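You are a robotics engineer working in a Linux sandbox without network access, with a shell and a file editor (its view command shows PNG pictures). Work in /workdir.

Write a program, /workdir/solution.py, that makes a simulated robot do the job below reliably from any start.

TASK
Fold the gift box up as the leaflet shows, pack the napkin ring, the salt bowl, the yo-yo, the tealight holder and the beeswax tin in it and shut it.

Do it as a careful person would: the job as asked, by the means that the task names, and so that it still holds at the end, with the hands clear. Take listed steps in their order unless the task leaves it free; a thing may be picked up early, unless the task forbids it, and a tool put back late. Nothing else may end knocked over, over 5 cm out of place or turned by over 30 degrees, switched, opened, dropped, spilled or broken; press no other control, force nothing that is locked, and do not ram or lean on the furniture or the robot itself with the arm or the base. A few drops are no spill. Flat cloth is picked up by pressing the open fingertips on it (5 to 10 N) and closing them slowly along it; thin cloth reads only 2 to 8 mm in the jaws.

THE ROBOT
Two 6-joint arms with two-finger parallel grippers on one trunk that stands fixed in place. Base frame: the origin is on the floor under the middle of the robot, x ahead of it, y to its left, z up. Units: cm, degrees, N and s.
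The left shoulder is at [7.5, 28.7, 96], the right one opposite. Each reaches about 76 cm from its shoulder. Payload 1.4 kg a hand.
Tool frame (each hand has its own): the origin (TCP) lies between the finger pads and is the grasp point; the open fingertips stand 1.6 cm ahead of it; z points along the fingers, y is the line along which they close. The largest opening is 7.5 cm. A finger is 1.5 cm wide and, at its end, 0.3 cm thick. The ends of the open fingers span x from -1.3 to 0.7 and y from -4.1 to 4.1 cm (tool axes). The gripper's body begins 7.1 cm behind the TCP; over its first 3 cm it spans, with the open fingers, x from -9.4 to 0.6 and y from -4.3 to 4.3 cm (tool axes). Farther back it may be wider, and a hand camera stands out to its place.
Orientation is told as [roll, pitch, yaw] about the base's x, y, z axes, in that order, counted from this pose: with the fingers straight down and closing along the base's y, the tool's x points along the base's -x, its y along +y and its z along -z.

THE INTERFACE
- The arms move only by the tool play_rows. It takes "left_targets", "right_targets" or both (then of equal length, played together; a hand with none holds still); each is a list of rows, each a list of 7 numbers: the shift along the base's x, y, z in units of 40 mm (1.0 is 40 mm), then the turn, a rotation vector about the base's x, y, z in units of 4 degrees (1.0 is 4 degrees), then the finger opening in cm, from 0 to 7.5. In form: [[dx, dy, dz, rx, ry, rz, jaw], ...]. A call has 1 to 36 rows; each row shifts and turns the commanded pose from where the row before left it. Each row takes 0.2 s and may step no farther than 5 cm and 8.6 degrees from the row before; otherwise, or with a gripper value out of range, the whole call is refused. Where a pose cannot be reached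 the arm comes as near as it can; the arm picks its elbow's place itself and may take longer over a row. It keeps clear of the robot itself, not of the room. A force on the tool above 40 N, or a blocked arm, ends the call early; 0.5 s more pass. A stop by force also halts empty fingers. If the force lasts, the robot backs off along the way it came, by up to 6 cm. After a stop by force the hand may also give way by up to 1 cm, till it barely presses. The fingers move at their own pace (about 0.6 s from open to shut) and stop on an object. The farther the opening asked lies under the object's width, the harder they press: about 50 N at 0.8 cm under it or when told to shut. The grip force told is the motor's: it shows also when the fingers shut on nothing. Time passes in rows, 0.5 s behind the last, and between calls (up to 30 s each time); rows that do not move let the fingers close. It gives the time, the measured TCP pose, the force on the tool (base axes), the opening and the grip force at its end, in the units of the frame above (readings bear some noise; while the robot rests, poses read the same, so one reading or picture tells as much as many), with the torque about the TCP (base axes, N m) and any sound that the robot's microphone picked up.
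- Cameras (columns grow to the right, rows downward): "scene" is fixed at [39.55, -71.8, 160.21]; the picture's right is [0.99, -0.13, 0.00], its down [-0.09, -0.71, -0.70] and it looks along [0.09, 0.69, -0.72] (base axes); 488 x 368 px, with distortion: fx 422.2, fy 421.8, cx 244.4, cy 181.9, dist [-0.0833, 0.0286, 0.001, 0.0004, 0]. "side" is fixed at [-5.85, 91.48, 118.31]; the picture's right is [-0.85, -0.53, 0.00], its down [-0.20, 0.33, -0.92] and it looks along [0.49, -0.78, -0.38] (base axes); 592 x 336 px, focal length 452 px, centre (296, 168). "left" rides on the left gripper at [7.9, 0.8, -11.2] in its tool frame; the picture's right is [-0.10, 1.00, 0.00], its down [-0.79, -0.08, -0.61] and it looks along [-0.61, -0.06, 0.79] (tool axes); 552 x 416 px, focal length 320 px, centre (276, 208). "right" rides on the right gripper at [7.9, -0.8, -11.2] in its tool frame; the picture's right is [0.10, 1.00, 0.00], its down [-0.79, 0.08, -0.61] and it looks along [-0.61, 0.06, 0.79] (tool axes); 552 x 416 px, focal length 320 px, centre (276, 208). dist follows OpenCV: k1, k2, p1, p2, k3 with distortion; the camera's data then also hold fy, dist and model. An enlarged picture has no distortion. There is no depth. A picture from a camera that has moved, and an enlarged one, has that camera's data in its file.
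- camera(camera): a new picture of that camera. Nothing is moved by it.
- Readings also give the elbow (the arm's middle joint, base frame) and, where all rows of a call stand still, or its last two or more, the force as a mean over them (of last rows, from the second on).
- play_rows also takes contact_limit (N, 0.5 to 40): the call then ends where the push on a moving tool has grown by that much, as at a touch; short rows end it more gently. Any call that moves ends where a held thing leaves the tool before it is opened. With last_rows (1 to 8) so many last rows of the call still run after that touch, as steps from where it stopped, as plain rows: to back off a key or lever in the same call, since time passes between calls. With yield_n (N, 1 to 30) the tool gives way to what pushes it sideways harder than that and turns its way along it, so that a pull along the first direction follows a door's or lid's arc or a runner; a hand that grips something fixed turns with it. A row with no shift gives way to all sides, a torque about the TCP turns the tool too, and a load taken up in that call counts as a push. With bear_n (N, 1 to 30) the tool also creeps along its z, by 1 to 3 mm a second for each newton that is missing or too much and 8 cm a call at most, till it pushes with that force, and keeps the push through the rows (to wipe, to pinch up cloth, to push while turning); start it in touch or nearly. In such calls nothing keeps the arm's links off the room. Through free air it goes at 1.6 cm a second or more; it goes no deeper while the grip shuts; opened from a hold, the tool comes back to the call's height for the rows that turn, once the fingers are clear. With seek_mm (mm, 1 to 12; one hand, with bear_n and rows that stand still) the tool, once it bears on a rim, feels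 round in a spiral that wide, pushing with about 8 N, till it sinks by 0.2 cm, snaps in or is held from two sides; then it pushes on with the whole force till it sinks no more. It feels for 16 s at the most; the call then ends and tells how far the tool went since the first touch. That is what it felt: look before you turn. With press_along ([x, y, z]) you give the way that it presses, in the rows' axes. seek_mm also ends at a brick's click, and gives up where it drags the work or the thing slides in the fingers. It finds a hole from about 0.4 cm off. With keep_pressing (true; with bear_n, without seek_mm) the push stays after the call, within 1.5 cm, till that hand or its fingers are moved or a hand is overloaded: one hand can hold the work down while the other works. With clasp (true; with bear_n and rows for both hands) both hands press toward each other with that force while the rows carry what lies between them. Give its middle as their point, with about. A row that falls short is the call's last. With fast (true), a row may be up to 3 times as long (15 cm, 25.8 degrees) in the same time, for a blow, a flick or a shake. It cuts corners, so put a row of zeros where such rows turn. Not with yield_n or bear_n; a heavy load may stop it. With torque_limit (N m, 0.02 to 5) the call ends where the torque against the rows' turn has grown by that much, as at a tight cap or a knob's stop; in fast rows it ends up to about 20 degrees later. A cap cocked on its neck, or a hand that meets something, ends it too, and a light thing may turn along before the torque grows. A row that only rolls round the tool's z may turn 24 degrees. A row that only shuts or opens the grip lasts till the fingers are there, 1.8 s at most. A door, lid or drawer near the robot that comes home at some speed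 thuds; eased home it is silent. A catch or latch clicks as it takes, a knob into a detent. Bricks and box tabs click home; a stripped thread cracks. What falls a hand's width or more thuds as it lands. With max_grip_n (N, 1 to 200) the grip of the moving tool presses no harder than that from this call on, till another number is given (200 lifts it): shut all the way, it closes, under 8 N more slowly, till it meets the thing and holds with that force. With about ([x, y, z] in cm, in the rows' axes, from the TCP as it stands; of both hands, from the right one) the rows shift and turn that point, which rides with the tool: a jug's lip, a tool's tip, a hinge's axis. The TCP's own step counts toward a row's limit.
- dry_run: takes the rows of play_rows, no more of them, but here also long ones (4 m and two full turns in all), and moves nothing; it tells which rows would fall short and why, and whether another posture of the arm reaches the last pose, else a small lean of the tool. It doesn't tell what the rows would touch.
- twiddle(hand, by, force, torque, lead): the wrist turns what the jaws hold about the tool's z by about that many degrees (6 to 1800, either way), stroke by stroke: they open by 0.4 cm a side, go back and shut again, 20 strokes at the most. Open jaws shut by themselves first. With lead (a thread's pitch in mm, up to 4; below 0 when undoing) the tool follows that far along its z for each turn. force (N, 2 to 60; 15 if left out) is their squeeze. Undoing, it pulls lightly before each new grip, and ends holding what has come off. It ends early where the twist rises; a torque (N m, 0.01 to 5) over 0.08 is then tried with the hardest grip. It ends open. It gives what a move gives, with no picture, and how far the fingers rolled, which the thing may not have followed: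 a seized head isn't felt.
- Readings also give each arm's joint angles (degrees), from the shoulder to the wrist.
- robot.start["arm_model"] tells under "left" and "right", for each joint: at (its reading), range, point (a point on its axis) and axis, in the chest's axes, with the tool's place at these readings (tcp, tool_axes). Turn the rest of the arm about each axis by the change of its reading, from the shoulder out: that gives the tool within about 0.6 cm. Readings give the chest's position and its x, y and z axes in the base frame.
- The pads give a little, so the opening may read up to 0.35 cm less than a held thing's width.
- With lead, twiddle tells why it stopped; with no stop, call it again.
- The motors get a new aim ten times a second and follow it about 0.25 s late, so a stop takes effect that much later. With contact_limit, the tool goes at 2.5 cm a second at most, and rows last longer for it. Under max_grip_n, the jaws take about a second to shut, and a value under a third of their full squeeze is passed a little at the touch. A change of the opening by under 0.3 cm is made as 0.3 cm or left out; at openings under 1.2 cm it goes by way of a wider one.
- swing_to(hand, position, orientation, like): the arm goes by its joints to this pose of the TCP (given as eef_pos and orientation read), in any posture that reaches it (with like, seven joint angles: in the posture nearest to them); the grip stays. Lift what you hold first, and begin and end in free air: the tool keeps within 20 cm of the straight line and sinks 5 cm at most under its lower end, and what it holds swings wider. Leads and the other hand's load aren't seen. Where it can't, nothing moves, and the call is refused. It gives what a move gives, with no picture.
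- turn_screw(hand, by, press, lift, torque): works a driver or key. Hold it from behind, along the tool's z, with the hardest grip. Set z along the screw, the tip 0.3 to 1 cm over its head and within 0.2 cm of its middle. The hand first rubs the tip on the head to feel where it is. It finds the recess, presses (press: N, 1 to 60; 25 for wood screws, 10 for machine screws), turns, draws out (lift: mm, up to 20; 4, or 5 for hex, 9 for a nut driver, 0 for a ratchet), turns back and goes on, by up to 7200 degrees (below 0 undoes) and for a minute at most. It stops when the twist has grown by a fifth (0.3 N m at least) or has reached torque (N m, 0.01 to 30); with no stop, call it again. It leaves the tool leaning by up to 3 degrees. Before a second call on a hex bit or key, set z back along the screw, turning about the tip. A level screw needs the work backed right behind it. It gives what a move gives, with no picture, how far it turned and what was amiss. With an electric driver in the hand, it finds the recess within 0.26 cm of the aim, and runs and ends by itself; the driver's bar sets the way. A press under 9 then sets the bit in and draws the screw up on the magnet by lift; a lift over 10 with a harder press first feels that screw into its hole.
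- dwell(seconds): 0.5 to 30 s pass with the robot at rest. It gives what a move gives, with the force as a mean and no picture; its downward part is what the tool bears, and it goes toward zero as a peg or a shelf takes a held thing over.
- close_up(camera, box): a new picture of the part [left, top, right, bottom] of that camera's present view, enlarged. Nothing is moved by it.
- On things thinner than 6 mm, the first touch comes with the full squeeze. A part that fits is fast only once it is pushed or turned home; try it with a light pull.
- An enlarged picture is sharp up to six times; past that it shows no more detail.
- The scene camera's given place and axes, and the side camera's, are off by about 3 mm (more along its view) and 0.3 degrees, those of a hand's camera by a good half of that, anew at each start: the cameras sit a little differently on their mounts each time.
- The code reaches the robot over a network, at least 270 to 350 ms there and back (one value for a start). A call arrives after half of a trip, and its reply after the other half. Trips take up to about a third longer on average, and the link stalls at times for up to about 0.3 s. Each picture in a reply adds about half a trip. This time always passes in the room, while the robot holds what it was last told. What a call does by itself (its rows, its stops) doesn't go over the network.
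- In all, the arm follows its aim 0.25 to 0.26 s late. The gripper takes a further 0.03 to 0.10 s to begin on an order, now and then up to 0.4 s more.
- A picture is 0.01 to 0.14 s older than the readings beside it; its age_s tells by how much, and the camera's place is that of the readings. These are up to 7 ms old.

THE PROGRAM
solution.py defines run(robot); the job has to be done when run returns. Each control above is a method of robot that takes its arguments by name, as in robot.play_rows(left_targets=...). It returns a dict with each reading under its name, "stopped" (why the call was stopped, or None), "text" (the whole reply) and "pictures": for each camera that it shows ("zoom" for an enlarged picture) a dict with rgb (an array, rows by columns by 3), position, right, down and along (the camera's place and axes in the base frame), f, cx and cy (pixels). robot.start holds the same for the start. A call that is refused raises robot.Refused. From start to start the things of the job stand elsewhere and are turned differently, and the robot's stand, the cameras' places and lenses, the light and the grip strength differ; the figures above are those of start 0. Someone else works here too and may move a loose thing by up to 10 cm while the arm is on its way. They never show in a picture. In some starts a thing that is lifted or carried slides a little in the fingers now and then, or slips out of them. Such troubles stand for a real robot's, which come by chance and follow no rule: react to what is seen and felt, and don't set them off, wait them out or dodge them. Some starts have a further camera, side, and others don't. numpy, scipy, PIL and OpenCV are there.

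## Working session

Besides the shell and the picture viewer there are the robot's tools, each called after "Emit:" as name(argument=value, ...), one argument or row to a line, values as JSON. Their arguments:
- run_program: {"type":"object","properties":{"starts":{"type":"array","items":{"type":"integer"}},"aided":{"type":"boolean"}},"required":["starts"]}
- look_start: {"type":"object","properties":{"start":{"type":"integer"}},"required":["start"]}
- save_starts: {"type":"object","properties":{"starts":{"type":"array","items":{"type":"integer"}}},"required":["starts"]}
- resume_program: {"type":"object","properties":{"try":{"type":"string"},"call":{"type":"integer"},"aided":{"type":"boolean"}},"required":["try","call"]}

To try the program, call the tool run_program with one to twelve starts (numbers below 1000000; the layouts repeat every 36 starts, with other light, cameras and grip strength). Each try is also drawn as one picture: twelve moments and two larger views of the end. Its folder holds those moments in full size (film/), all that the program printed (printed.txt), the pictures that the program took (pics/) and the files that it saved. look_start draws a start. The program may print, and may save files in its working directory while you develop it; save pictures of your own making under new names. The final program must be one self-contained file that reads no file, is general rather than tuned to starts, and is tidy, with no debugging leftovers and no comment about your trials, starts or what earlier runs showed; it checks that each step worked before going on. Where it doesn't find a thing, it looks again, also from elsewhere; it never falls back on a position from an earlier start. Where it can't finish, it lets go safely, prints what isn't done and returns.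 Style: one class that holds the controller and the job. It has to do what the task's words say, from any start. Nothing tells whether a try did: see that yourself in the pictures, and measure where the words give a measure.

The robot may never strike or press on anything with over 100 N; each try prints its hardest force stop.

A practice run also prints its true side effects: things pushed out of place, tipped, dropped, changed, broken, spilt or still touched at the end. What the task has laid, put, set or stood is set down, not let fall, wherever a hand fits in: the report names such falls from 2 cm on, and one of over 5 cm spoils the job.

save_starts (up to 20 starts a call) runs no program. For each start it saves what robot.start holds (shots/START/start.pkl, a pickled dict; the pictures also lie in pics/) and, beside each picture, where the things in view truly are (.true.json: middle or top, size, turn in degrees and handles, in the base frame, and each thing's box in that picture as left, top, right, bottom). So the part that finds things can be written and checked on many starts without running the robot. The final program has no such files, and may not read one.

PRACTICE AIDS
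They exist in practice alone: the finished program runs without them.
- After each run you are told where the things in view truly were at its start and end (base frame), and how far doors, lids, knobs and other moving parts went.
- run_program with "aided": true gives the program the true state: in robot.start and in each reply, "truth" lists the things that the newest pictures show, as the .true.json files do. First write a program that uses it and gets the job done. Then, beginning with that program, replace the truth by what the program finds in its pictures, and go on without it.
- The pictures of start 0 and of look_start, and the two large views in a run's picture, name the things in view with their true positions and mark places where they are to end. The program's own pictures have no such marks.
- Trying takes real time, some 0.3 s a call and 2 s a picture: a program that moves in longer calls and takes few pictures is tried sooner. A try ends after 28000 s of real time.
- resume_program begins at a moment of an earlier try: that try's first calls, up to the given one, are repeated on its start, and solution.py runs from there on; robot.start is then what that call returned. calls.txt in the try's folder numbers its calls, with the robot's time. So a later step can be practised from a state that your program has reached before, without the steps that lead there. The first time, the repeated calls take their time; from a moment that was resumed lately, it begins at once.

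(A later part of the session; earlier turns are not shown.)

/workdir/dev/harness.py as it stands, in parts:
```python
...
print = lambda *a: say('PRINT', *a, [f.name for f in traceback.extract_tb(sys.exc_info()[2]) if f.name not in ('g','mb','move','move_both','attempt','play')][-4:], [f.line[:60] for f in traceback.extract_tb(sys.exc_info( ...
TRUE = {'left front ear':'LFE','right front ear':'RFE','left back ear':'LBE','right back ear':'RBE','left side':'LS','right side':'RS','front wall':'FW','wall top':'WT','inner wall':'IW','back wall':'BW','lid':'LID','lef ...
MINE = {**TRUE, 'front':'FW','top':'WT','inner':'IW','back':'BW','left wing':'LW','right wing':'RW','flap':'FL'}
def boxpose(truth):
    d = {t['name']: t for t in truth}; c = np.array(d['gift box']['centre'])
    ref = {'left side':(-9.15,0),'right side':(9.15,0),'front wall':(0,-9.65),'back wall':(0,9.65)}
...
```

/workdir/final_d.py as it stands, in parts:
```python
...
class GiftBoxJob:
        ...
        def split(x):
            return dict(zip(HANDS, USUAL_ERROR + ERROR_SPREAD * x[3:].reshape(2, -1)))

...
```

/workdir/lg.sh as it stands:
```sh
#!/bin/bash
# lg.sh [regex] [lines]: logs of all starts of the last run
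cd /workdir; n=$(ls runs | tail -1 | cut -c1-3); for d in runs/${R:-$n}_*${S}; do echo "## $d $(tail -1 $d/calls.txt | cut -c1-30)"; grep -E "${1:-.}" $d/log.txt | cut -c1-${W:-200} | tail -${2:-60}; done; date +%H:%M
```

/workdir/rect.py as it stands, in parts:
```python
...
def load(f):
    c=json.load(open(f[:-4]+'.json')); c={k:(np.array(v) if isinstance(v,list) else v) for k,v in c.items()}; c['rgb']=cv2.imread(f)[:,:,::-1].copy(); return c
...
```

Emit:
run_program(
  starts=[5013,5010,5004,5022,5016],
  aided=true,
)

```text
start 5013: the program ran to its end; ended at 1997 s after 636 calls; force stops 0; side effects: none; picture: runs/130_start5013/film.png
truly, at the start (base frame, cm): gift box middle [45.7, 17.9, 74.1], turned -1.0 degrees; napkin ring middle [33.2, -23.1, 75.2], turned -70.0 degrees; gift box inside top [45.7, 18.0, 74.3], turned -1.0 degrees; salt bowl middle [62.1, -20.8, 75.2], turned -47.0 degrees; yo-yo middle [37.2, -13.1, 75.2], turned 24.0 degrees; tealight holder middle [41.7, -26.9, 75.2], turned -87.0 degrees; beeswax tin middle [52.0, -17.2, 75.0], turned -64.0 degrees; gift box left front ear middle [33.9, 5.8, 74.1], turned to -0.0 degrees (shut 90.0, open 0.0); gift box left side middle [34.1, 18.0, 74.1], turned to 0.0 degrees (shut 90.0, open 0.0); gift box front wall middle [45.5, 5.7, 74.1], turned to -0.0 degrees (shut 90.0, open 0.0); gift box wall top middle [45.5, 3.0, 74.1], turned to -0.0 degrees (shut 90.0, open 0.0); gift box inner wall middle [45.4, 0.2, 74.1], turned to 0.0 degrees (shut 90.0, open 0.0); gift box left back ear middle [34.3, 30.1, 74.1], turned to 0.0 degrees (shut 90.0, open 0.0); gift box back wall middle [45.9, 30.0, 74.1], turned to -0.0 degrees (shut 90.0, open 0.0); gift box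 right front ear middle [57.1, 5.5, 74.1], turned to -0.0 degrees (shut 90.0, open 0.0); gift box right side middle [57.3, 17.7, 74.1], turned to 0.0 degrees (shut 90.0, open 0.0)
truly, at the end (base frame, cm): gift box middle [39.4, -0.3, 74.1], turned 13.0 degrees; napkin ring middle [39.5, -0.3, 75.5], turned -73.0 degrees; gift box inside top [39.4, -0.2, 74.3], turned 13.0 degrees; salt bowl middle [36.5, -5.2, 75.5], turned -49.0 degrees; yo-yo middle [43.2, 5.3, 75.5], turned 54.0 degrees; tealight holder middle [34.2, 2.9, 75.5], turned -77.0 degrees; beeswax tin middle [45.1, -3.4, 75.3], turned -50.0 degrees; gift box wall top middle [41.6, -9.4, 79.1], turned to 86.6 degrees (shut 90.0, open 0.0); gift box left front ear middle [35.6, -10.9, 76.5], turned to 89.6 degrees (shut 90.0, open 0.0); gift box lid flap middle [41.4, -8.6, 77.0], turned to 87.1 degrees (shut 90.0, open 0.0); gift box front wall middle [41.7, -9.8, 76.6], turned to 89.4 degrees (shut 90.0, open 0.0); gift box inner wall middle [41.5, -9.1, 76.7], turned to 92.5 degrees (shut 90.0, open 0.0); gift box left lid wing middle [31.1, -1.9, 77.1], turned to 96.7 degrees (shut 90.0, open 0.0); gift box left side middle [30.6, -2.4, 76.6], turned to 91.3 degrees (shut 90.0, open 0.0); gift box lid middle [39.3, 0.3, 79.0], turned to 92.6 degrees (shut 90.0, open 0.0); gift box right front ear middle [47.7, -8.0, 76.6], turned to 89.6 degrees (shut 90.0, open 0.0)
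truly, parts that move: gift box left front ear turns from 90 (shut) to 0 (open) degrees: -0 at the start, -12.3 to 154.1 on the way, 89.6 at the end; gift box left side turns from 90 (shut) to 0 (open) degrees: 0 at the start, 0 to 140.4 on the way, 91.3 at the end; gift box front wall turns from 90 (shut) to 0 (open) degrees: -0 at the start, -0 to 90.7 on the way, 89.4 at the end; gift box wall top turns from 90 (shut) to 0 (open) degrees: -0 at the start, -0 to 98.5 on the way, 86.6 at the end; gift box inner wall turns from 90 (shut) to 0 (open) degrees: 0 at the start, 0 to 110.4 on the way, 92.5 at the end; gift box left back ear turns from 90 (shut) to 0 (open) degrees: 0 at the start, -12.3 to 151.5 on the way, 88.8 at the end; gift box back wall turns from 90 (shut) to 0 (open) degrees: -0 at the start, -0.5 to 91.3 on the way, 87.5 at the end; gift box right front ear turns from 90 (shut) to 0 (open) degrees: -0 at the start, -5 to 151.5 on the way, 89.6 at the end

start 5010: the program ran to its end; ended at 2135 s after 664 calls; force stops 2, the hardest at 40 N; side effects: none; picture: runs/130_start5010/film.png
truly, at the start (base frame, cm): gift box middle [45.1, 9.5, 74.1], turned 14.0 degrees; napkin ring middle [31.3, -21.4, 75.2], turned 132.0 degrees; gift box inside top [45.1, 9.6, 74.3], turned 14.0 degrees; salt bowl middle [34.6, -34.3, 75.2], turned -37.0 degrees; yo-yo middle [59.8, -21.9, 75.2], turned 135.0 degrees; tealight holder middle [41.5, -22.6, 75.2], turned 113.0 degrees; beeswax tin middle [57.2, -35.6, 75.0], turned 5.0 degrees; gift box left side middle [33.9, 6.7, 74.1], turned to 0.0 degrees (shut 90.0, open 0.0); gift box left front ear middle [36.8, -5.2, 74.1], turned to -0.0 degrees (shut 90.0, open 0.0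); gift box left back ear middle [31.0, 18.4, 74.1], turned to 0.0 degrees (shut 90.0, open 0.0); gift box front wall middle [48.1, -2.3, 74.1], turned to -0.0 degrees (shut 90.0, open 0.0); gift box wall top middle [48.7, -5.0, 74.1], turned to -0.0 degrees (shut 90.0, open 0.0); gift box inner wall middle [49.4, -7.7, 74.1], turned to 0.0 degrees (shut 90.0, open 0.0); gift box back wall middle [42.2, 21.2, 74.1], turned to -0.0 degrees (shut 90.0, open 0.0); gift box left lid wing middle [29.0, 30.2, 74.1], turned to 0.0 degrees (shut 90.0, open 0.0); gift box right side middle [56.4, 12.3, 74.1], turned to 0.0 degrees (shut 90.0, open 0.0)
truly, at the end (base frame, cm): gift box middle [39.8, 0.4, 74.1], turned 13.0 degrees; napkin ring middle [39.7, 0.8, 75.5], turned 162.0 degrees; gift box inside top [39.8, 0.6, 74.3], turned 13.0 degrees; salt bowl middle [36.6, -4.4, 75.5], turned 7.0 degrees; yo-yo middle [43.4, 5.9, 75.5], turned 166.0 degrees; tealight holder middle [34.0, 3.7, 75.5], turned -166.0 degrees; beeswax tin middle [45.2, -2.5, 75.3], turned 49.0 degrees; gift box left front ear middle [36.0, -10.1, 76.6], turned to 89.6 degrees (shut 90.0, open 0.0); gift box wall top middle [42.0, -8.7, 79.1], turned to 87.7 degrees (shut 90.0, open 0.0); gift box lid flap middle [41.8, -7.9, 77.2], turned to 87.5 degrees (shut 90.0, open 0.0); gift box front wall middle [42.1, -9.0, 76.6], turned to 89.4 degrees (shut 90.0, open 0.0); gift box inner wall middle [41.9, -8.3, 76.7], turned to 91.5 degrees (shut 90.0, open 0.0); gift box left lid wing middle [31.5, -1.2, 77.2], turned to 96.3 degrees (shut 90.0, open 0.0); gift box left side middle [30.9, -1.7, 76.6], turned to 90.7 degrees (shut 90.0, open 0.0); gift box lid middle [39.7, 1.1, 79.1], turned to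 92.0 degrees (shut 90.0, open 0.0); gift box right front ear middle [48.1, -7.2, 76.6], turned to 89.6 degrees (shut 90.0, open 0.0)
truly, parts that move: gift box left side turns from 90 (shut) to 0 (open) degrees: 0 at the start, 0 to 142.1 on the way, 90.7 at the end; gift box left front ear turns from 90 (shut) to 0 (open) degrees: -0 at the start, -16 to 148.4 on the way, 89.6 at the end; gift box left back ear turns from 90 (shut) to 0 (open) degrees: 0 at the start, -16 to 153.3 on the way, 89.5 at the end; gift box front wall turns from 90 (shut) to 0 (open) degrees: -0 at the start, -0 to 90.7 on the way, 89.4 at the end; gift box wall top turns from 90 (shut) to 0 (open) degrees: -0 at the start, -0 to 98.3 on the way, 87.7 at the end; gift box inner wall turns from 90 (shut) to 0 (open) degrees: 0 at the start, 0 to 109.5 on the way, 91.5 at the end; gift box back wall turns from 90 (shut) to 0 (open) degrees: -0 at the start, -0.1 to 91.2 on the way, 87.4 at the end; gift box left lid wing turns from 90 (shut) to 0 (open) degrees: 0 at the start, 0 to 162.9 on the way, 96.3 at the end

start 5004: the program ran to its end; ended at 3619 s after 1334 calls; force stops 2, the hardest at 40 N; side effects: none; picture: runs/130_start5004/film.png
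truly, at the start (base frame, cm): gift box middle [45.5, 22.0, 74.1], turned -27.0 degrees; napkin ring middle [45.6, -28.0, 75.2], turned -80.0 degrees; gift box inside top [45.6, 22.1, 74.3], turned -27.0 degrees; salt bowl middle [46.6, -5.3, 75.2], turned -37.0 degrees; yo-yo middle [57.9, -6.2, 75.2], turned -117.0 degrees; tealight holder middle [55.3, -19.6, 75.2], turned 21.0 degrees; beeswax tin middle [33.1, -21.8, 75.0], turned 81.0 degrees; gift box inner wall middle [37.6, 6.2, 74.1], turned to 0.0 degrees (shut 90.0, open 0.0); gift box wall top middle [38.8, 8.6, 74.1], turned to -0.0 degrees (shut 90.0, open 0.0); gift box front wall middle [40.1, 11.1, 74.1], turned to -0.0 degrees (shut 90.0, open 0.0); gift box left front ear middle [29.7, 16.2, 74.1], turned to -0.0 degrees (shut 90.0, open 0.0); gift box right front ear middle [50.4, 5.8, 74.1], turned to -0.0 degrees (shut 90.0, open 0.0); gift box left side middle [35.2, 27.2, 74.1], turned to 0.0 degrees (shut 90.0, open 0.0); gift box right side middle [55.9, 16.7, 74.1], turned to 0.0 degrees (shut 90.0, open 0.0); gift box back wall middle [51.0, 32.8, 74.1], turned to -0.0 degrees (shut 90.0, open 0.0); gift box left back ear middle [40.6, 38.0, 74.1], turned to 0.0 degrees (shut 90.0, open 0.0)
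truly, at the end (base frame, cm): gift box middle [39.4, 0.0, 74.1], turned 16.0 degrees; napkin ring middle [39.1, 0.3, 75.5], turned -50.0 degrees; gift box inside top [39.4, 0.2, 74.3], turned 16.0 degrees; salt bowl middle [36.1, -5.4, 75.5], turned -52.0 degrees; yo-yo middle [42.4, 5.2, 75.5], turned -100.0 degrees; tealight holder middle [33.3, 2.8, 75.5], turned 107.0 degrees; beeswax tin middle [55.6, -30.8, 76.5], turned 25.0 degrees; gift box left lid wing middle [26.3, 15.6, 85.5], turned to 98.3 degrees (shut 90.0, open 0.0); gift box left back ear middle [30.8, 7.3, 76.5], turned to 89.7 degrees (shut 90.0, open 0.0); gift box left side middle [30.7, -2.4, 76.6], turned to 91.4 degrees (shut 90.0, open 0.0); gift box lid middle [34.1, 19.0, 84.0], turned to 7.4 degrees (shut 90.0, open 0.0); gift box wall top middle [42.0, -9.0, 79.1], turned to 86.9 degrees (shut 90.0, open 0.0); gift box right back ear middle [43.1, 10.7, 76.6], turned to 90.1 degrees (shut 90.0, open 0.0); gift box back wall middle [36.3, 11.1, 75.7], turned to 39.5 degrees (shut 90.0, open 0.0); gift box right lid wing middle [42.7, 20.2, 85.5], turned to 92.6 degrees (shut 90.0, open 0.0); gift box right side middle [48.3, 2.5, 76.6], turned to 89.1 degrees (shut 90.0, open 0.0)
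truly, parts that move: gift box inner wall turns from 90 (shut) to 0 (open) degrees: 0 at the start, 0 to 110.1 on the way, 92.3 at the end; gift box wall top turns from 90 (shut) to 0 (open) degrees: -0 at the start, -0 to 98.4 on the way, 86.9 at the end; gift box front wall turns from 90 (shut) to 0 (open) degrees: -0 at the start, -0 to 90.7 on the way, 89.4 at the end; gift box left front ear turns from 90 (shut) to 0 (open) degrees: -0 at the start, -15.2 to 150.6 on the way, 89.6 at the end; gift box right front ear turns from 90 (shut) to 0 (open) degrees: -0 at the start, -3.7 to 151.5 on the way, 89.6 at the end; gift box left side turns from 90 (shut) to 0 (open) degrees: 0 at the start, 0 to 141.8 on the way, 91.4 at the end; gift box right side turns from 90 (shut) to 0 (open) degrees: 0 at the start, 0 to 136.3 on the way, 89.1 at the end; gift box back wall turns from 90 (shut) to 0 (open) degrees: -0 at the start, -0.1 to 90.7 on the way, 39.5 at the end

start 5022: the program ran to its end; ended at 1990 s after 625 calls; force stops 2, the hardest at 40 N; side effects: none; picture: runs/130_start5022/film.png
truly, at the start (base frame, cm): gift box middle [45.3, 13.0, 74.1], turned 29.0 degrees; napkin ring middle [28.5, -24.5, 75.2], turned -109.0 degrees; gift box inside top [45.2, 13.1, 74.3], turned 29.0 degrees; salt bowl middle [59.3, -20.6, 75.2], turned 168.0 degrees; yo-yo middle [35.0, -14.3, 75.2], turned 120.0 degrees; tealight holder middle [49.4, -33.3, 75.2], turned 11.0 degrees; beeswax tin middle [36.8, -28.0, 75.0], turned -48.0 degrees; gift box left side middle [35.2, 7.3, 74.1], turned to 0.0 degrees (shut 90.0, open 0.0); gift box left back ear middle [29.3, 17.9, 74.1], turned to 0.0 degrees (shut 90.0, open 0.0); gift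 box left front ear middle [41.2, -3.4, 74.1], turned to -0.0 degrees (shut 90.0, open 0.0); gift box back wall middle [39.4, 23.6, 74.1], turned to -0.0 degrees (shut 90.0, open 0.0); gift box left lid wing middle [24.3, 28.8, 74.1], turned to 0.0 degrees (shut 90.0, open 0.0); gift box front wall middle [51.2, 2.4, 74.1], turned to -0.0 degrees (shut 90.0, open 0.0); gift box wall top middle [52.6, 0.0, 74.1], turned to -0.0 degrees (shut 90.0, open 0.0); gift box inner wall middle [53.9, -2.4, 74.1], turned to 0.0 degrees (shut 90.0, open 0.0); gift box lid middle [33.8, 33.7, 74.1], turned to 0.0 degrees (shut 90.0, open 0.0)
truly, at the end (base frame, cm): gift box middle [39.9, 0.5, 74.1], turned 14.0 degrees; napkin ring middle [40.0, 0.7, 75.5], turned -127.0 degrees; gift box inside top [39.9, 0.7, 74.3], turned 14.0 degrees; salt bowl middle [36.6, -4.4, 75.5], turned -163.0 degrees; yo-yo middle [43.2, 6.2, 75.5], turned 133.0 degrees; tealight holder middle [34.2, 3.9, 75.5], turned 104.0 degrees; beeswax tin middle [45.3, -2.3, 75.3], turned -18.0 degrees; gift box wall top middle [42.2, -8.6, 79.1], turned to 86.1 degrees (shut 90.0, open 0.0); gift box left front ear middle [36.1, -10.0, 76.6], turned to 89.6 degrees (shut 90.0, open 0.0); gift box left lid wing middle [31.5, -1.1, 77.1], turned to 94.6 degrees (shut 90.0, open 0.0); gift box left side middle [31.1, -1.6, 76.6], turned to 90.9 degrees (shut 90.0, open 0.0); gift box lid middle [39.8, 1.2, 79.0], turned to 92.9 degrees (shut 90.0, open 0.0); gift box lid flap middle [42.0, -7.8, 76.9], turned to 86.8 degrees (shut 90.0, open 0.0); gift box inner wall middle [42.1, -8.2, 76.7], turned to 93.1 degrees (shut 90.0, open 0.0); gift box front wall middle [42.2, -8.9, 76.6], turned to 89.4 degrees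 (shut 90.0, open 0.0); gift box right front ear middle [48.2, -7.1, 76.6], turned to 89.6 degrees (shut 90.0, open 0.0)
truly, parts that move: gift box left side turns from 90 (shut) to 0 (open) degrees: 0 at the start, 0 to 140.9 on the way, 90.9 at the end; gift box left back ear turns from 90 (shut) to 0 (open) degrees: 0 at the start, -13.3 to 152.5 on the way, 89.3 at the end; gift box left front ear turns from 90 (shut) to 0 (open) degrees: -0 at the start, -13.3 to 149.9 on the way, 89.6 at the end; gift box back wall turns from 90 (shut) to 0 (open) degrees: -0 at the start, -0.2 to 91 on the way, 87.5 at the end; gift box left lid wing turns from 90 (shut) to 0 (open) degrees: 0 at the start, 0 to 158.9 on the way, 94.6 at the end; gift box front wall turns from 90 (shut) to 0 (open) degrees: -0 at the start, -0.1 to 90.7 on the way, 89.4 at the end; gift box wall top turns from 90 (shut) to 0 (open) degrees: -0 at the start, -0 to 98.3 on the way, 86.1 at the end; gift box inner wall turns from 90 (shut) to 0 (open) degrees: 0 at the start, 0 to 110 on the way, 93.1 at the end

start 5016: the program ran to its end; ended at 1920 s after 612 calls; force stops 2, the hardest at 40 N; side effects: none; picture: runs/130_start5016/film.png
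truly, at the start (base frame, cm): gift box middle [46.8, 15.5, 74.1], turned 15.0 degrees; napkin ring middle [35.7, -16.0, 75.2], turned 98.0 degrees; gift box inside top [46.8, 15.7, 74.3], turned 15.0 degrees; salt bowl middle [37.3, -6.2, 75.2], turned 106.0 degrees; yo-yo middle [48.5, -16.5, 75.2], turned -124.0 degrees; tealight holder middle [26.2, -16.0, 75.2], turned -26.0 degrees; beeswax tin middle [55.7, -25.7, 75.0], turned -34.0 degrees; gift box left side middle [35.6, 12.5, 74.1], turned to 0.0 degrees (shut 90.0, open 0.0); gift box left front ear middle [38.8, 0.7, 74.1], turned to -0.0 degrees (shut 90.0, open 0.0); gift box left back ear middle [32.5, 24.1, 74.1], turned to 0.0 degrees (shut 90.0, open 0.0); gift box front wall middle [50.0, 3.8, 74.1], turned to -0.0 degrees (shut 90.0, open 0.0); gift box wall top middle [50.7, 1.1, 74.1], turned to -0.0 degrees (shut 90.0, open 0.0); gift box inner wall middle [51.4, -1.5, 74.1], turned to 0.0 degrees (shut 90.0, open 0.0); gift box back wall middle [43.6, 27.2, 74.1], turned to -0.0 degrees (shut 90.0, open 0.0); gift box right side middle [58.0, 18.5, 74.1], turned to 0.0 degrees (shut 90.0, open 0.0); gift box left lid wing middle [30.3, 36.0, 74.1], turned to 0.0 degrees (shut 90.0, open 0.0)
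truly, at the end (base frame, cm): gift box middle [41.2, 0.0, 74.1], turned 14.0 degrees; napkin ring middle [41.1, 0.0, 75.5], turned 112.0 degrees; gift box inside top [41.1, 0.2, 74.3], turned 14.0 degrees; salt bowl middle [37.9, -4.7, 75.5], turned 105.0 degrees; yo-yo middle [44.4, 5.5, 75.5], turned -94.0 degrees; tealight holder middle [35.5, 3.1, 75.5], turned -76.0 degrees; beeswax tin middle [46.5, -2.8, 75.3], turned -4.0 degrees; gift box lid middle [41.0, 0.7, 79.1], turned to 92.0 degrees (shut 90.0, open 0.0); gift box left lid wing middle [32.9, -1.7, 77.2], turned to 97.9 degrees (shut 90.0, open 0.0); gift box left side middle [32.3, -2.2, 76.6], turned to 90.0 degrees (shut 90.0, open 0.0); gift box wall top middle [43.4, -9.1, 79.1], turned to 86.2 degrees (shut 90.0, open 0.0); gift box left back ear middle [32.7, 7.5, 76.6], turned to 89.4 degrees (shut 90.0, open 0.0); gift box left front ear middle [37.4, -10.6, 76.6], turned to 89.6 degrees (shut 90.0, open 0.0); gift box lid flap middle [43.2, -8.3, 77.2], turned to 87.5 degrees (shut 90.0, open 0.0); gift box back wall middle [38.8, 9.5, 76.6], turned to 87.4 degrees (shut 90.0, open 0.0); gift box inner wall middle [43.4, -8.7, 76.7], turned to 92.9 degrees (shut 90.0, open 0.0)
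truly, parts that move: gift box left side turns from 90 (shut) to 0 (open) degrees: 0 at the start, 0 to 140.7 on the way, 90 at the end; gift box left front ear turns from 90 (shut) to 0 (open) degrees: -0 at the start, -12.8 to 147.8 on the way, 89.6 at the end; gift box left back ear turns from 90 (shut) to 0 (open) degrees: 0 at the start, -12.8 to 153.3 on the way, 89.4 at the end; gift box front wall turns from 90 (shut) to 0 (open) degrees: -0 at the start, -0 to 90.7 on the way, 89.4 at the end; gift box wall top turns from 90 (shut) to 0 (open) degrees: -0 at the start, -0 to 98.2 on the way, 86.2 at the end; gift box inner wall turns from 90 (shut) to 0 (open) degrees: 0 at the start, 0 to 109.9 on the way, 92.9 at the end; gift box back wall turns from 90 (shut) to 0 (open) degrees: -0 at the start, -0.2 to 91.3 on the way, 87.4 at the end; gift box right side turns from 90 (shut) to 0 (open) degrees: 0 at the start, 0 to 136.8 on the way, 89.6 at the end
```

```bash
cd /workdir; awk '/== creasing the lid/{f=1} f' runs/130_start5004/log.txt | cut -c1-200 | head -90; W=220 ./lg.sh 'PRINT|rror|GAVE|thud|STOP|DONE' 8
```

```text
== creasing the lid call 493 t 1646 cpu 48
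 look 497 r 1.00 (40.4,0.3,16) err1.0,-0.0,0.3 
 packed 497 True
 below 506 napk True dip80 off0.1 lat-0.0
transfer right napkin ring 0.6 0 w4.5F3 w4.5F2 w4.5F1
 look 515 r 0.99 (40.6,0.3,16) err1.2,-0.1,0.3 
 packed 515 True napk(-0.3,0.3)
transfer right tealight holder 0.6 0 w0.0F1 w0.0F1 w0.0F3
 look 533 r 1.00 (40.4,0.1,16) err1.0,-0.2,0.0 
 packed 533 True napk(-0.2,0.2)
 below 542 teal True dip80 off0.1 lat-0.0
transfer right tealight holder 0.6 0 w5.3F1 w5.3F2 w5.3F1
 look 551 r 1.00 (40.5,0.2,16) err1.1,-0.1,0.2 
 packed 551 True napk(-0.5,0.2) teal(-5.2,4.5)
 below 560 salt True dip70 off0.3 lat0.1
transfer right salt bowl 0.6 0 w5.1F2 w5.1F2 w5.1F1
 look 569 r 1.00 (40.5,0.2,16) err1.0,-0.0,0.4 
 packed 569 True napk(-0.2,0.2) teal(-5.2,4.5) salt(-5.0,-4.2)
 below 578 yo-y True dip65 off0.2 lat0.0
transfer right yo-yo 0.6 0 w5.0F3 w5.0F5 w5.0F3
 look 587 r 1.00 (40.3,0.5,16) err1.0,0.3,0.3 
 packed 587 True napk(-0.2,0.0) teal(-5.3,4.2) salt(-5.0,-4.5) yo-y(4.2,3.8)
 look 697 r 1.00 (40.4,0.3,16) err1.0,-0.0,0.0 
 packed 697 False napk(-0.2,-0.0) teal(-5.2,4.2) salt(-5.0,-4.5) yo-y(4.3,3.7)
transfer right beeswax tin 0.6 0 w0.0F1 w0.0F2 w0.0F1
 look 701 r 1.00 (40.4,0.1,16) err1.0,-0.2,-0.3 
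 packed 701 True napk(-0.3,0.2) teal(-5.2,4.5) salt(-4.8,-4.0) yo-y(4.0,4.0)
PRINT Trouble in packing the gifts: a gift is out of reach ['pack'] []
 look 797 l 0.99 (40.5,-0.0,15) err1.0,-0.3,-0.5 
 look 802 r 1.00 (40.3,0.1,16) err0.9,-0.2,0.4 
 packed 802 True napk(-0.3,0.2) teal(-5.0,4.5) salt(-4.8,-4.0) yo-y(4.2,4.2)
 look 915 r 1.00 (40.4,0.3,16) err1.1,0.0,0.4 
 packed 915 False napk(-0.2,0.2) teal(-5.0,4.5) salt(-4.8,-4.0) yo-y(4.2,4.2)
transfer right beeswax tin 0.6 0 w0.0F1 w0.0F1 w0.0F1
 look 919 r 1.00 (40.5,0.3,16) err1.2,-0.1,-0.2 
 packed 919 True napk(-0.2,0.2) teal(-5.2,4.5) salt(-4.8,-4.0) yo-y(4.2,4.2)
 look 1012 r 0.99 (40.5,-0.1,16) err1.0,-0.4,-0.1 
 packed 1012 False napk(-0.2,0.2) teal(-5.2,4.5) salt(-4.8,-4.0) yo-y(4.2,4.3)
PRINT Trouble in packing the gifts: a gift is out of reach ['pack'] []
 look 1016 l 0.99 (40.5,-0.1,16) err1.0,-0.4,0.1 
 look 1021 r 0.99 (40.5,0.6,16) err1.2,0.3,0.1 
 packed 1021 True napk(-0.2,0.2) teal(-5.2,4.8) salt(-4.8,-4.3) yo-y(4.2,4.3)
 look 1106 r 1.00 (40.4,0.2,16) err1.0,-0.1,-0.1 
 packed 1106 False napk(-0.2,0.2) teal(-5.2,4.7) salt(-4.8,-4.2) yo-y(4.2,4.2)
PRINT Trouble in packing the gifts: not found: beeswax tin ['pack', 'find_gifts'] []
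 look 1110 l 1.00 (40.4,-0.1,15) err1.0,-0.4,-0.3 
 look 1115 r 0.99 (40.5,0.4,16) err1.1,0.1,0.4 
 packed 1115 True napk(-0.2,0.3) teal(-5.2,4.8) salt(-4.7,-4.2) yo-y(4.3,4.3)
 look 1217 r 0.99 (40.4,0.1,16) err1.0,-0.2,0.3 
 packed 1217 False napk(-0.2,0.2) teal(-5.2,4.7) salt(-4.7,-4.3) yo-y(4.2,4.2)
 look 1330 r 1.00 (40.2,0.2,16) err0.8,0.0,-0.3 
 packed 1330 False napk(-0.2,0.3) teal(-5.2,4.7) salt(-4.8,-4.2) yo-y(4.2,4.3)
transfer left beeswax tin 0.6 0 w0.0F1 w0.0F1 w0.0F1
PRINT Trouble in packing the gifts: not found: beeswax tin ['pack', 'transfer', 'check_gift', 'find_gifts'] []
 look 1334 l 0.96 (40.6,-0.1,15) err1.2,-0.4,-0.4 
GAVE UP packing the gifts
## runs/130_start5004 1334 3618.5 s camera
STOP 206 ['raise_sides', 'stroke', 'touch_down'] stopped in row 12 (left hand): the arm was blocked (hand on  l[ 1 -1  1]p[  0   0 -21]
STOP 224 ['<module>', 'raise_sides', 'stroke'] stopped in row 5 (left hand): the arm was blocked (hand on s l[3 0 2]p[  0   0 -21]
STOP 437 ['<module>', 'fold_wing', 'pinch_wing'] stopped in row 8 (left hand): the held thing left the tool;  l[0 0 0]p[0 0 0]
PRINT Trouble in packing the gifts: a gift is out of reach ['pack'] []
PRINT Trouble in packing the gifts: a gift is out of reach ['pack'] []
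PRINT Trouble in packing the gifts: not found: beeswax tin ['pack', 'find_gifts'] []
PRINT Trouble in packing the gifts: not found: beeswax tin ['pack', 'transfer', 'check_gift', 'find_gifts'] []
GAVE UP packing the gifts
## runs/130_start5010 664 2135.1 s camera
STOP 199 ['<module>', 'raise_sides', 'stroke'] stopped in row 7 (left hand): the force on the tool passed i l[2 0 1]p[  0   0 -20]
STOP 290 ['<module>', 'raise_sides', 'stroke'] stopped in row 9 (left hand): the force on the tool passed i l[ 2 -1  1]p[  0   0 -13]
DONE LS=91 LFE=90 LBE=90 FW=89 WT=88 IW=92 BW=87 LW=96 RS=90 RFE=90 RBE=88 RW=94 LID=92 FL=88
## runs/130_start5013 636 1996.4 s camera
STOP 488 ['<module>', 'fold_wing', 'pinch_wing'] stopped in row 9 (left hand): the held thing left the tool;  l[-1 -1 -1]p[0 0 0]
DONE LFE=90 LS=91 FW=89 WT=87 IW=92 LBE=89 BW=88 RFE=90 RS=90 LID=93 RBE=89 RW=94 LW=97 FL=87
## runs/130_start5016 612 1919.4 s camera
STOP 224 ['<module>', 'raise_sides', 'stroke'] stopped in row 9 (left hand): the force on the tool passed i l[1 0 0]p[  0   0 -13]
STOP 242 ['<module>', 'raise_sides', 'stroke'] stopped in row 12 (left hand): the force on the tool passed  l[0 0 0]p[  0   0 -16]
DONE LS=90 LFE=90 LBE=89 FW=89 WT=86 IW=93 BW=87 RS=90 LW=98 LID=92 RBE=90 RW=92 RFE=90 FL=88
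## runs/130_start5022 625 1989.5 s camera
STOP 225 ['<module>', 'raise_sides', 'stroke'] stopped in row 10 (left hand): the force on the tool passed  l[0 0 0]p[  0   0 -16]
STOP 235 ['<module>', 'raise_sides', 'stroke'] stopped in row 10 (left hand): the force on the tool passed  l[0 0 0]p[  0   0 -13]
STOP 392 ['_run_code', '<module>', 'fold_back'] stopped in row 17 (left hand): the held thing left the tool; l[ 1 -1  1]p[  0   2 -12]
PRINT Trouble in folding the back wall: the back wall sinks back ['fold_back'] []
STOP 448 ['<module>', 'fold_wing', 'pinch_wing'] stopped in row 22 (left hand): the held thing left the tool; l[-1 -1  0]p[0 0 0]
STOP 449 ['<module>', 'fold_wing', 'pinch_wing'] stopped in row 1 (left hand): the held thing left the tool;  r[0 1 1]p[ 0 -2 -6]
STOP 450 ['<module>', 'fold_wing', 'pinch_wing'] stopped in row 4 (left hand): the held thing left the tool;  l[-1  1  1]p[0 0 0]
DONE LS=91 LBE=89 LFE=90 BW=88 LW=95 FW=89 WT=86 IW=93 LID=93 RS=90 RBE=90 RW=90 RFE=90 FL=87
20:49
```

```bash
cd /workdir && cat src/4_seeing.py
```

```text
    # -------------------------------------------------------------------------------- seeing

    def own_fingers(self, view, hand, width):
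        """The pixels of a hand's camera that its own gripper hides."""
        solids = [[(x, y, -7) for x in (1.2, -10) for y in (-6, 6)] + [(-10, y, -16) for y in (-6, 6)]]
        for g in (1, -1):
            solids.append([(x, g * (width / 2 + y), z)
                           for z, back, thick in ((1.6, -0.7, 0.3), (-3, -4.5, 1.9), (-7, -9.4, 2.6))
                           for x in (0.6, back) for y in (0, thick)])
        return grown(draw(view, [apply(inv(MOUNT[hand]), solid) for solid in solids]), 11)

    def make_view(self, camera, picture):
        rgb, f = picture['rgb'], picture['f']
        centre = np.array((picture['cx'], picture['cy'])) - 0.5
        if 'dist' in picture:
            lens, plain = (np.array([(f, 0, centre[0]), (0, fy, centre[1]), (0, 0, 1)])
                           for fy in (picture.get('fy', f), f))
            rgb = cv2.undistort(rgb, lens, np.array(picture['dist'], float), None, plain)
        view = dict(camera=camera, rgb=cv2.GaussianBlur(rgb.astype(np.float32), (0, 0), 0.7), f=f,
                    centre=centre, pose=pose(axes(picture['along'], picture['down']), picture['position']))
        blocks = apply(inv(view['pose']), BASE_PLATE)
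        hidden = draw(view, blocks[blocks[..., 2].min(1) > 1])
        if camera in HANDS:
            view['angles'] = self.angles(camera)
            view['pose'] = true_camera(camera, view['angles'], self.error[camera])
            hidden[self.own_fingers(view, camera, self.opening(camera))] = 1
        for hand in set(HANDS) - {camera}:
            ends = capsules(hand, joints(hand, self.place_of(hand))[0], self.opening(hand))
            beads = apply(inv(view['pose']), np.linspace(*ends, 12)).reshape(-1, 3)
            for bead, radius in zip(beads, np.tile(RADIUS + 1.8, 12)):
                if bead[2] > 0.3 * norm(bead):
                    cv2.circle(hidden, pixels(view, bead).astype(int), int(f * radius / bead[2]), 1, -1)
        view['clear'] = (hidden == 0).astype(np.float32)
        colours = self.colours.get(camera) or table_and_card(view)
        if colours:
            view['table'], view['tan'] = colours
            warmth = np.array((1, 0, -view['table'][0] / view['table'][2]), np.float32)
            view['card'] = np.clip(2.5 * (view['rgb'] @ warmth) / (view['tan'] @ warmth) - 0.4, 0, 1)
        return view

    def shot(self, camera):
        """A new view, taken once the soft arms have stopped swaying."""
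        self.wait(1.2)
        return self.make_view(camera, self.robot.camera(camera=camera)['pictures'][camera])

    def viewpoints(self, hand, points, toward, distance, scatter=0.25):
        """Free postures that show the points from about this way and distance, and their merits."""
        random, count, middle = self.random, 5000, points.mean(0)
        way = unit(unit(toward) + random.normal(size=(count, 3)) * scatter)
        away = distance * random.uniform(0.75, 1.3, (count, 1))
        cameras = pose(axes(way, random.normal(size=(count, 3))) @ rx(random.uniform(-22, -8, count))
                       @ ry(random.uniform(-15, 15, count)), middle - way * away)
        q, margin = joints(hand, cameras @ inv(MOUNT[hand]))
        kept = np.flatnonzero((margin > 9) & (abs(q[:, 4] - 90) < 60))[:250]
        if len(kept):
            gaps = self.clearance(hand, q[kept], self.aim[hand]['width'], self.obstacles())
            slack = self.motor_angles(hand, tool(hand, q[kept]))[1]
            kept = kept[(gaps > (3, 7, 3, 4)).all(1) & (slack > 4)]
        if not len(kept):
            if scatter > 0.9:
                raise RuntimeError(f'the {hand} hand finds no place to look from')
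            return self.viewpoints(hand, points, toward, distance * 1.15, scatter + 0.2)
        clear = (~self.own_fingers(HAND_LENS, hand, self.aim[hand]['width'])).astype(np.float32)
        clear[:12] = clear[:, :12] = clear[:, -12:] = 0
        shown = sample(clear, pixels(HAND_LENS, apply(inv(cameras[kept])[:, None], points))) > 0.9
        other = OTHER[hand]
        a, b = capsules(other, self.angles(other), self.opening(other))
        eyes = cameras[kept, None, None, :3, 3]
        shown &= (segment_gap(eyes, points[:, None], a, b) > RADIUS + 1.5).all(-1)
        merit = shown.mean(1) - 0.6 * norm(way[kept] - unit(toward)) ** 2 - 0.2 * away[kept, 0] / distance
        return q[kept], merit

    def view_of(self, hand, points, toward=(0, 0, -1), distance=35):
        """Goes to a good place near by from which to see the points, and takes a picture."""
        q, merit = self.viewpoints(hand, points, toward, distance)
        self.take_posture(hand, q[np.argmax(merit - abs(q - self.angles(hand)).max(1) / 600)])
        return self.shot(hand)

    def find_blank(self):
        """Finds the flat blank, roughly, in the pictures of all cameras."""
        for attempt in range(2):
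            views = [self.shot(camera) for camera in self.robot.start['pictures']]
            views = [view for view in views if 'card' in view]
            box = search_box(views, {}, range(-180, 180, 3)) if views else None
            for view in sorted(views, key=lambda view: view['camera'] in HANDS):
                slack = 3 if view['camera'] in HANDS else 0.1
                fit = fit_box([view], box, {}, (3, 3, slack, slack, slack, 6))
                if fit.share > 0.6:
                    self.box = on_table(*fit.box[:2, 3], yaw_of(fit.box))
                    return
            for hand in HANDS:
                self.take_posture(hand, (15 + 15 * attempt, -5, 75, 78, 90, 0))
        raise RuntimeError("the box's blank is nowhere to be seen")

    def solve_errors(self, sightings, first):
        """Fits both arms' calibration and the blank's place to the sightings; gives the misfit."""
        def split(x):
            return dict(zip(HANDS, USUAL_ERROR + ERROR_SPREAD * x[3:].reshape(2, -1)))

        def blank(x):
            return first @ pose(rz(x[2]), (x[0], x[1], 0))

        def misfit(x):
            gaps = []
            for hand, error in split(x).items():
                if sightings[hand]:
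                    q, seen, weight = map(np.array, zip(*sightings[hand]))
                    off = offset(inv(true_camera(hand, q, error) @ seen) @ blank(x))
                    gaps.append(4 * (weight @ off[..., None]).ravel())
            return np.r_[np.concatenate(gaps), x]

        result = least_squares(misfit, np.zeros(3 + 2 * len(USUAL_ERROR)), method='lm', ftol=1e-3)
        self.error, self.box = split(result.x), blank(result.x)
        for hand in HANDS:
            self.aim[hand]['pose'] = true_tool(hand, self.posture[hand], self.error[hand])
        return norm(result.fun[:-len(result.x)].reshape(-1, 6)) / 4

    def calibrate(self):
        """Learns where the hands and the table's edge truly are, by looking at the blank from many postures."""
        self.find_blank()
        sightings, first, views = {hand: [] for hand in HANDS}, self.box, []
        for hand in HANDS:
            self.park(OTHER[hand])
            self.move(hand, Key(width=0, squeeze=0))
            outline = apply(self.box, CORNERS[(CORNERS[:, 1] < 20) & (CORNERS[:, 2] == 0)][::2])
            q, merit = self.viewpoints(hand, outline, (0, 0, -1), 36, 0.45)
            q = q[np.argsort(-merit)[:max(len(q) * 2 // 3, 12)]]
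            chosen = [0]
            while len(chosen) < 11:
                chosen.append(np.argmax(norm((q[:, None] - q[chosen]) * (1, 1, 1, 1, 1, 0.6)).min(1)))
            here = q[0]
            while chosen:
                chosen.sort(key=lambda i: abs(q[i] - here).max())
                here = q[chosen.pop(0)]
                self.take_posture(hand, here)
                view = self.shot(hand)
                if 'card' not in view:
                    continue
                views.append(view)
                fit = fit_box([view], self.box, {}, (8, 8, 8, 15, 15, 15))
                if fit.share > 0.6:
                    self.colours[hand] = view['table'], view['tan']
                    sightings[hand].append((view['angles'], inv(view['pose']) @ fit.box, fit.weight))
                    misfits = self.solve_errors(sightings, first)[-len(sightings[hand]):]
                    if misfits.max() > 2.5 and len(misfits) > 3:
                        del sightings[hand][np.argmax(misfits)]
                        self.solve_errors(sightings, first)
            if len(sightings[hand]) < 8:
                raise RuntimeError(f"the {hand} hand's pictures of the blank don't agree")
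        for view in views:
            view['pose'] = true_camera(view['camera'], view['angles'], self.error[view['camera']])
        self.edge = table_edge(views, map(self.box_pixels, views), 0, 13, 43)

    def box_pixels(self, view):
        return grown(draw_box(view, self.box @ panel_poses(self.folds)), 4)

    def known_pixels(self, view, gifts=()):
        """The pixels that show the box, these gifts, or what lies beyond the table."""
        hulls = [apply(inv(view['pose']) @ self.gifts[name], GIFTS[name]['hull']) for name in gifts]
        beyond = (ground(view) < (self.edge - 2, self.end)).any(-1)
        return self.box_pixels(view) | grown(draw(view, hulls), 2) | beyond

    def locate(self, view, name, near):
        return fit_gift(view, self.known_pixels(view, set(self.gifts) - {name}), name, near)[0]

    def scan(self, hand, xs, ys):
        """Views, one after the other, of what has not been seen yet of this part of the table."""
        unseen = np.array(list(itertools.product(range(*xs, 4), range(*ys, 4), [TABLE])))
        self.park(OTHER[hand])
        self.move(hand, Key(width=0, squeeze=0))
        while len(unseen) > 2:
            patch = max(norm(unseen[:, None] - unseen) < 21, key=sum)
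            view = self.view_of(hand, unseen[patch], ((unseen[patch, 0].mean() - 30) / 45, 0, -1), 42)
            yield view
            clear = cv2.erode(view['clear'], np.ones((51, 51)), borderValue=0)
            seen = sample(clear, pixels(view, apply(inv(view['pose']), unseen[None])))[0] > 0.5
            unseen = unseen[~seen if seen.any() else ~patch]

    def identify(self, views, tolerance=3):
        """Picks the gifts that are not packed yet out of the views; tells whether all are there."""
        names, groups, sightings = [name for name in GIFTS if name not in self.packed()], [], []
        for view in views:
            for xy, looks in spot_things(view, self.known_pixels(view)):
                group = next((g for g in groups if norm(g[0][0] - xy) < 3), None)
                if group is None:
                    groups.append(group := [])
                group.append((xy, looks, view))
        misfit = np.array([[np.percentile([unlikeness(g[1], name) for g in group], 30)
                            for group in groups] for name in names])
        self.gifts = {name: self.gifts[name] for name in self.packed()}
        for i, j in zip(*linear_sum_assignment(np.minimum(misfit, tolerance + 1) + [1 / len(g) for g in groups])):
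            if misfit[i, j] < tolerance:
                xy, _, view = min(groups[j], key=lambda g: norm(g[2]['pose'][:2, 3] - g[0]))
                self.gifts[names[i]] = on_table(*xy)
                sightings.append((view, names[i], xy))
        for view, name, xy in sightings[::-1]:
            self.gifts[name] = self.locate(view, name, xy)
        return len(self.gifts) == len(GIFTS)

    def find_gifts(self):
        """Looks the table over, and then the box's floor, until all the gifts are found."""
        views = []
        for part in (('right', (20, 73), (-42, 15)), ('left', (18, 75), (-2, 50)),
                     ('right', (18, 71), (-52, 5))):
            for view in self.scan(*part):
                views.append(view)
                if self.identify(views):
                    return
        self.find_inside([name for name in GIFTS if name not in self.gifts])
        if len(self.gifts) < len(GIFTS) and not self.identify(views, 4.5):
            raise RuntimeError('not found: ' + ', '.join(set(GIFTS) - set(self.gifts)))

    def find_inside(self, names):
        """Measures the box's place, looks for these gifts on its floor, and forgets those that aren't there."""
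        self.park('left')
        self.move('right', Key(width=0, squeeze=0))
        for _ in range(2):
            was, view = self.box, self.view_of('right', apply(self.box, turned((4, 0), (9, 0), (13, WALL))))
            if not self.believe(self.measure(view, was, {}), 0.8):
                self.look('right')
            if norm((self.box - was)[:3, 3]) < 3:
                break
        for name in names:
            self.gifts[name] = fit_rim(view, self.box, name, self.gifts)
            if self.gifts[name] is None:
                del self.gifts[name]

    def in_box(self, name):
        """A gift's place in the box's frame."""
        return (inv(self.box) @ self.gifts[name])[:2, 3]

    def packed(self):
        return [name for name in self.gifts if abs(self.in_box(name)).max() < 8]

    def survey(self):
        """Finds the gifts, the bare table, and the leaflet and the wall behind the work."""
        views = [*self.scan('right', (20, 73), (-42, 15)), *self.scan('left', (46, 75), (14, 59))]
        self.end = table_edge(views, map(self.box_pixels, views), 1, -58, -27)
        if not self.identify(views):
            self.find_gifts()
        plans = [from_above(view, not_table(view) * ~self.box_pixels(view)) for view in views]
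        seen = sum(shown for _, shown in plans)
        taken = sum(things * shown for things, shown in plans) > 0.6 * seen
        for place in self.gifts.values():
            taken[norm(GRID - place[:2, 3]) < 5.5] = False
        self.bare = (seen > 0) & ~taken & (GRID > (self.edge, self.end)).all(-1)
        behind = ndimage.binary_opening(ndimage.binary_closing(taken, iterations=2), iterations=3)
        behind = behind & (GRID[..., 0] > 42) | (GRID[..., 0] > 90)
        foot = [GRID[np.argmax(behind[:, j]), j] for j in range(0, GRID.shape[1], 4)]
        self.backdrop = np.array([(x + 0.3 * up, y, TABLE + up)
                                  for x, y in foot if -30 < y < 64 for up in range(0, 31, 3)])

    def look(self, hand, free=(), of=('floor', 'left side', 'right side', 'front', 'back'),
             toward=(0, 0, -1), distance=36):
        """Measures the box's place, and the free folds within their ranges, with one hand's camera."""
        shown = np.isin(CORNER_PANEL, [INDEX[name] for name in (*of, *free)])
        points = apply(self.box @ panel_poses(self.folds)[CORNER_PANEL], CORNERS)[shown][::2]
        fits = []
        for attempt, enough in enumerate((0.8, 0.7, 0.6)):
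            view = self.view_of(hand, points, self.box[:3, :3] @ toward, distance + 7 * attempt)
            fits.append(self.measure(view, self.box, free))
            if fits[-1].share < 0.8 and self.level():
                elsewhere = search_box([view], self.folds, yaw_of(self.box) + np.arange(-39, 40, 3))
                fits.append(self.measure(view, elsewhere, free))
            if self.believe(max(fits, key=lambda fit: fit.share), enough):
                return
        raise RuntimeError("the box doesn't look as it should")

    def look_among(self, hand, shapes, toward=(0, 0.1, -1)):
        """Finds out which of these sets of folds the box has, and measures its place."""
        view = self.view_of(hand, apply(self.box, turned((15, 0), (10, 8))), self.box[:3, :3] @ toward, 38)
        self.folds.update(max(shapes, key=lambda s: fit_box([view], self.box, {**self.folds, **s}, ON_TABLE).cover))
        if not self.believe(self.measure(view, self.box, {}), 0.8):
            self.look(hand)

    def level(self):
        return self.box[2, 2] > cos(3)

    def measure(self, view, box, free):
        """Fits the box to a view, leaving out the gifts, and freeing the folds that seem amiss."""
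        gifts = [apply(inv(view['pose']) @ place, turned((3.6, 0), (3.6, 2.4))) for place in self.gifts.values()]
        view = {**view, 'clear': view['clear'] * (draw(view, gifts) == 0)}
        spread = ON_TABLE if self.level() else (2, 2, 1.5, 5, 5, 6)
        fit = fit_box([view], box, self.folds, spread, free)
        doubted = {name: (0, 100) for name in fit.amiss if name in self.folds and 'ear' not in name}
        if doubted:
            other = fit_box([view], fit.box, self.folds, spread, {**dict(free), **doubted})
            fit = other if other.share > fit.share + 0.05 else fit
        return fit

    def believe(self, fit, enough):
        """Takes a fit over if enough of its outline matches; tells whether it does."""
        if fit.share > enough:
            box = on_table(*fit.box[:2, 3], yaw_of(fit.box)) if self.level() else fit.box
            self.gifts.update({name: box @ inv(self.box) @ self.gifts[name] for name in self.packed()})
            self.frame = self.box = box
            self.folds.update(fit.folds)
        return fit.share > enough
```

```bash
cd /workdir && grep -E 'transfer|gifts|below|edge\?|thud|== ' runs/130_start5004/log.txt | cut -c1-200 | head -30; python3 - <<'EOF'
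import pickle,glob
last=None
for f in sorted(glob.glob('/workdir/runs/130_start5004/view_*.pkl'),key=lambda f:int(f.split('_')[-1][:-4])):
    v=pickle.load(open(f,'rb'))
    for t in v['truth'] or []:
        if t['name']=='beeswax tin':
            k=(tuple(t['centre']),t.get('tilt'),t['yaw'])
            if k!=last: print(f[-12:],v['camera'],k, v['gifts'].get('beeswax tin',[[0]*4]*3)[0][3])
            last=k
EOF
```

```text
== finding the blank call 80 t 173 cpu 10
gifts napk:0.9,0.5 teal:1.0,0.2,-1 salt:1.0,0.4 yo-y:0.7,0.3 bees:0.7,0.4 depth 69.0
== finding the gifts call 122 t 262 cpu 13
 below 132 salt True dip65 off0.1 lat-0.1
transfer right salt bowl 0.6 0 w5.0F2 w5.0F2 w5.0F2
 below 146 bees True dip80 off0.1 lat0.0
transfer right beeswax tin 0.6 0 w4.9F1 w4.9F5 w4.8F11
== making room call 151 t 329 cpu 16
== raising the sides call 266 t 732 cpu 25
== creasing the left side call 286 t 820 cpu 27
== creasing the right side call 298 t 878 cpu 28
== folding the right front ear call 318 t 960 cpu 30
== folding the right back ear call 332 t 1021 cpu 31
== folding the left front ear call 346 t 1082 cpu 32
== folding the left back ear call 360 t 1144 cpu 32
== folding the front wall call 394 t 1279 cpu 37
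== folding the back wall call 414 t 1360 cpu 39
== folding the left wing call 444 t 1465 cpu 43
== folding the right wing call 469 t 1555 cpu 46
== folding the flap call 484 t 1605 cpu 47
== creasing the lid call 493 t 1646 cpu 48
 below 506 napk True dip80 off0.1 lat-0.0
transfer right napkin ring 0.6 0 w4.5F3 w4.5F2 w4.5F1
transfer right tealight holder 0.6 0 w0.0F1 w0.0F1 w0.0F3
 below 542 teal True dip80 off0.1 lat-0.0
transfer right tealight holder 0.6 0 w5.3F1 w5.3F2 w5.3F1
 below 560 salt True dip70 off0.3 lat0.1
transfer right salt bowl 0.6 0 w5.1F2 w5.1F2 w5.1F1
 below 578 yo-y True dip65 off0.2 lat0.0
transfer right yo-yo 0.6 0 w5.0F3 w5.0F5 w5.0F3
view_002.pkl scene ((33.1, -21.8, 75.0), 0, 81.0) 0
view_161.pkl left ((54.0, -30.0, 76.5), 52, 51.0) 55.0
view_551.pkl right ((55.6, -30.8, 76.5), 84, 25.0) 55.57
```

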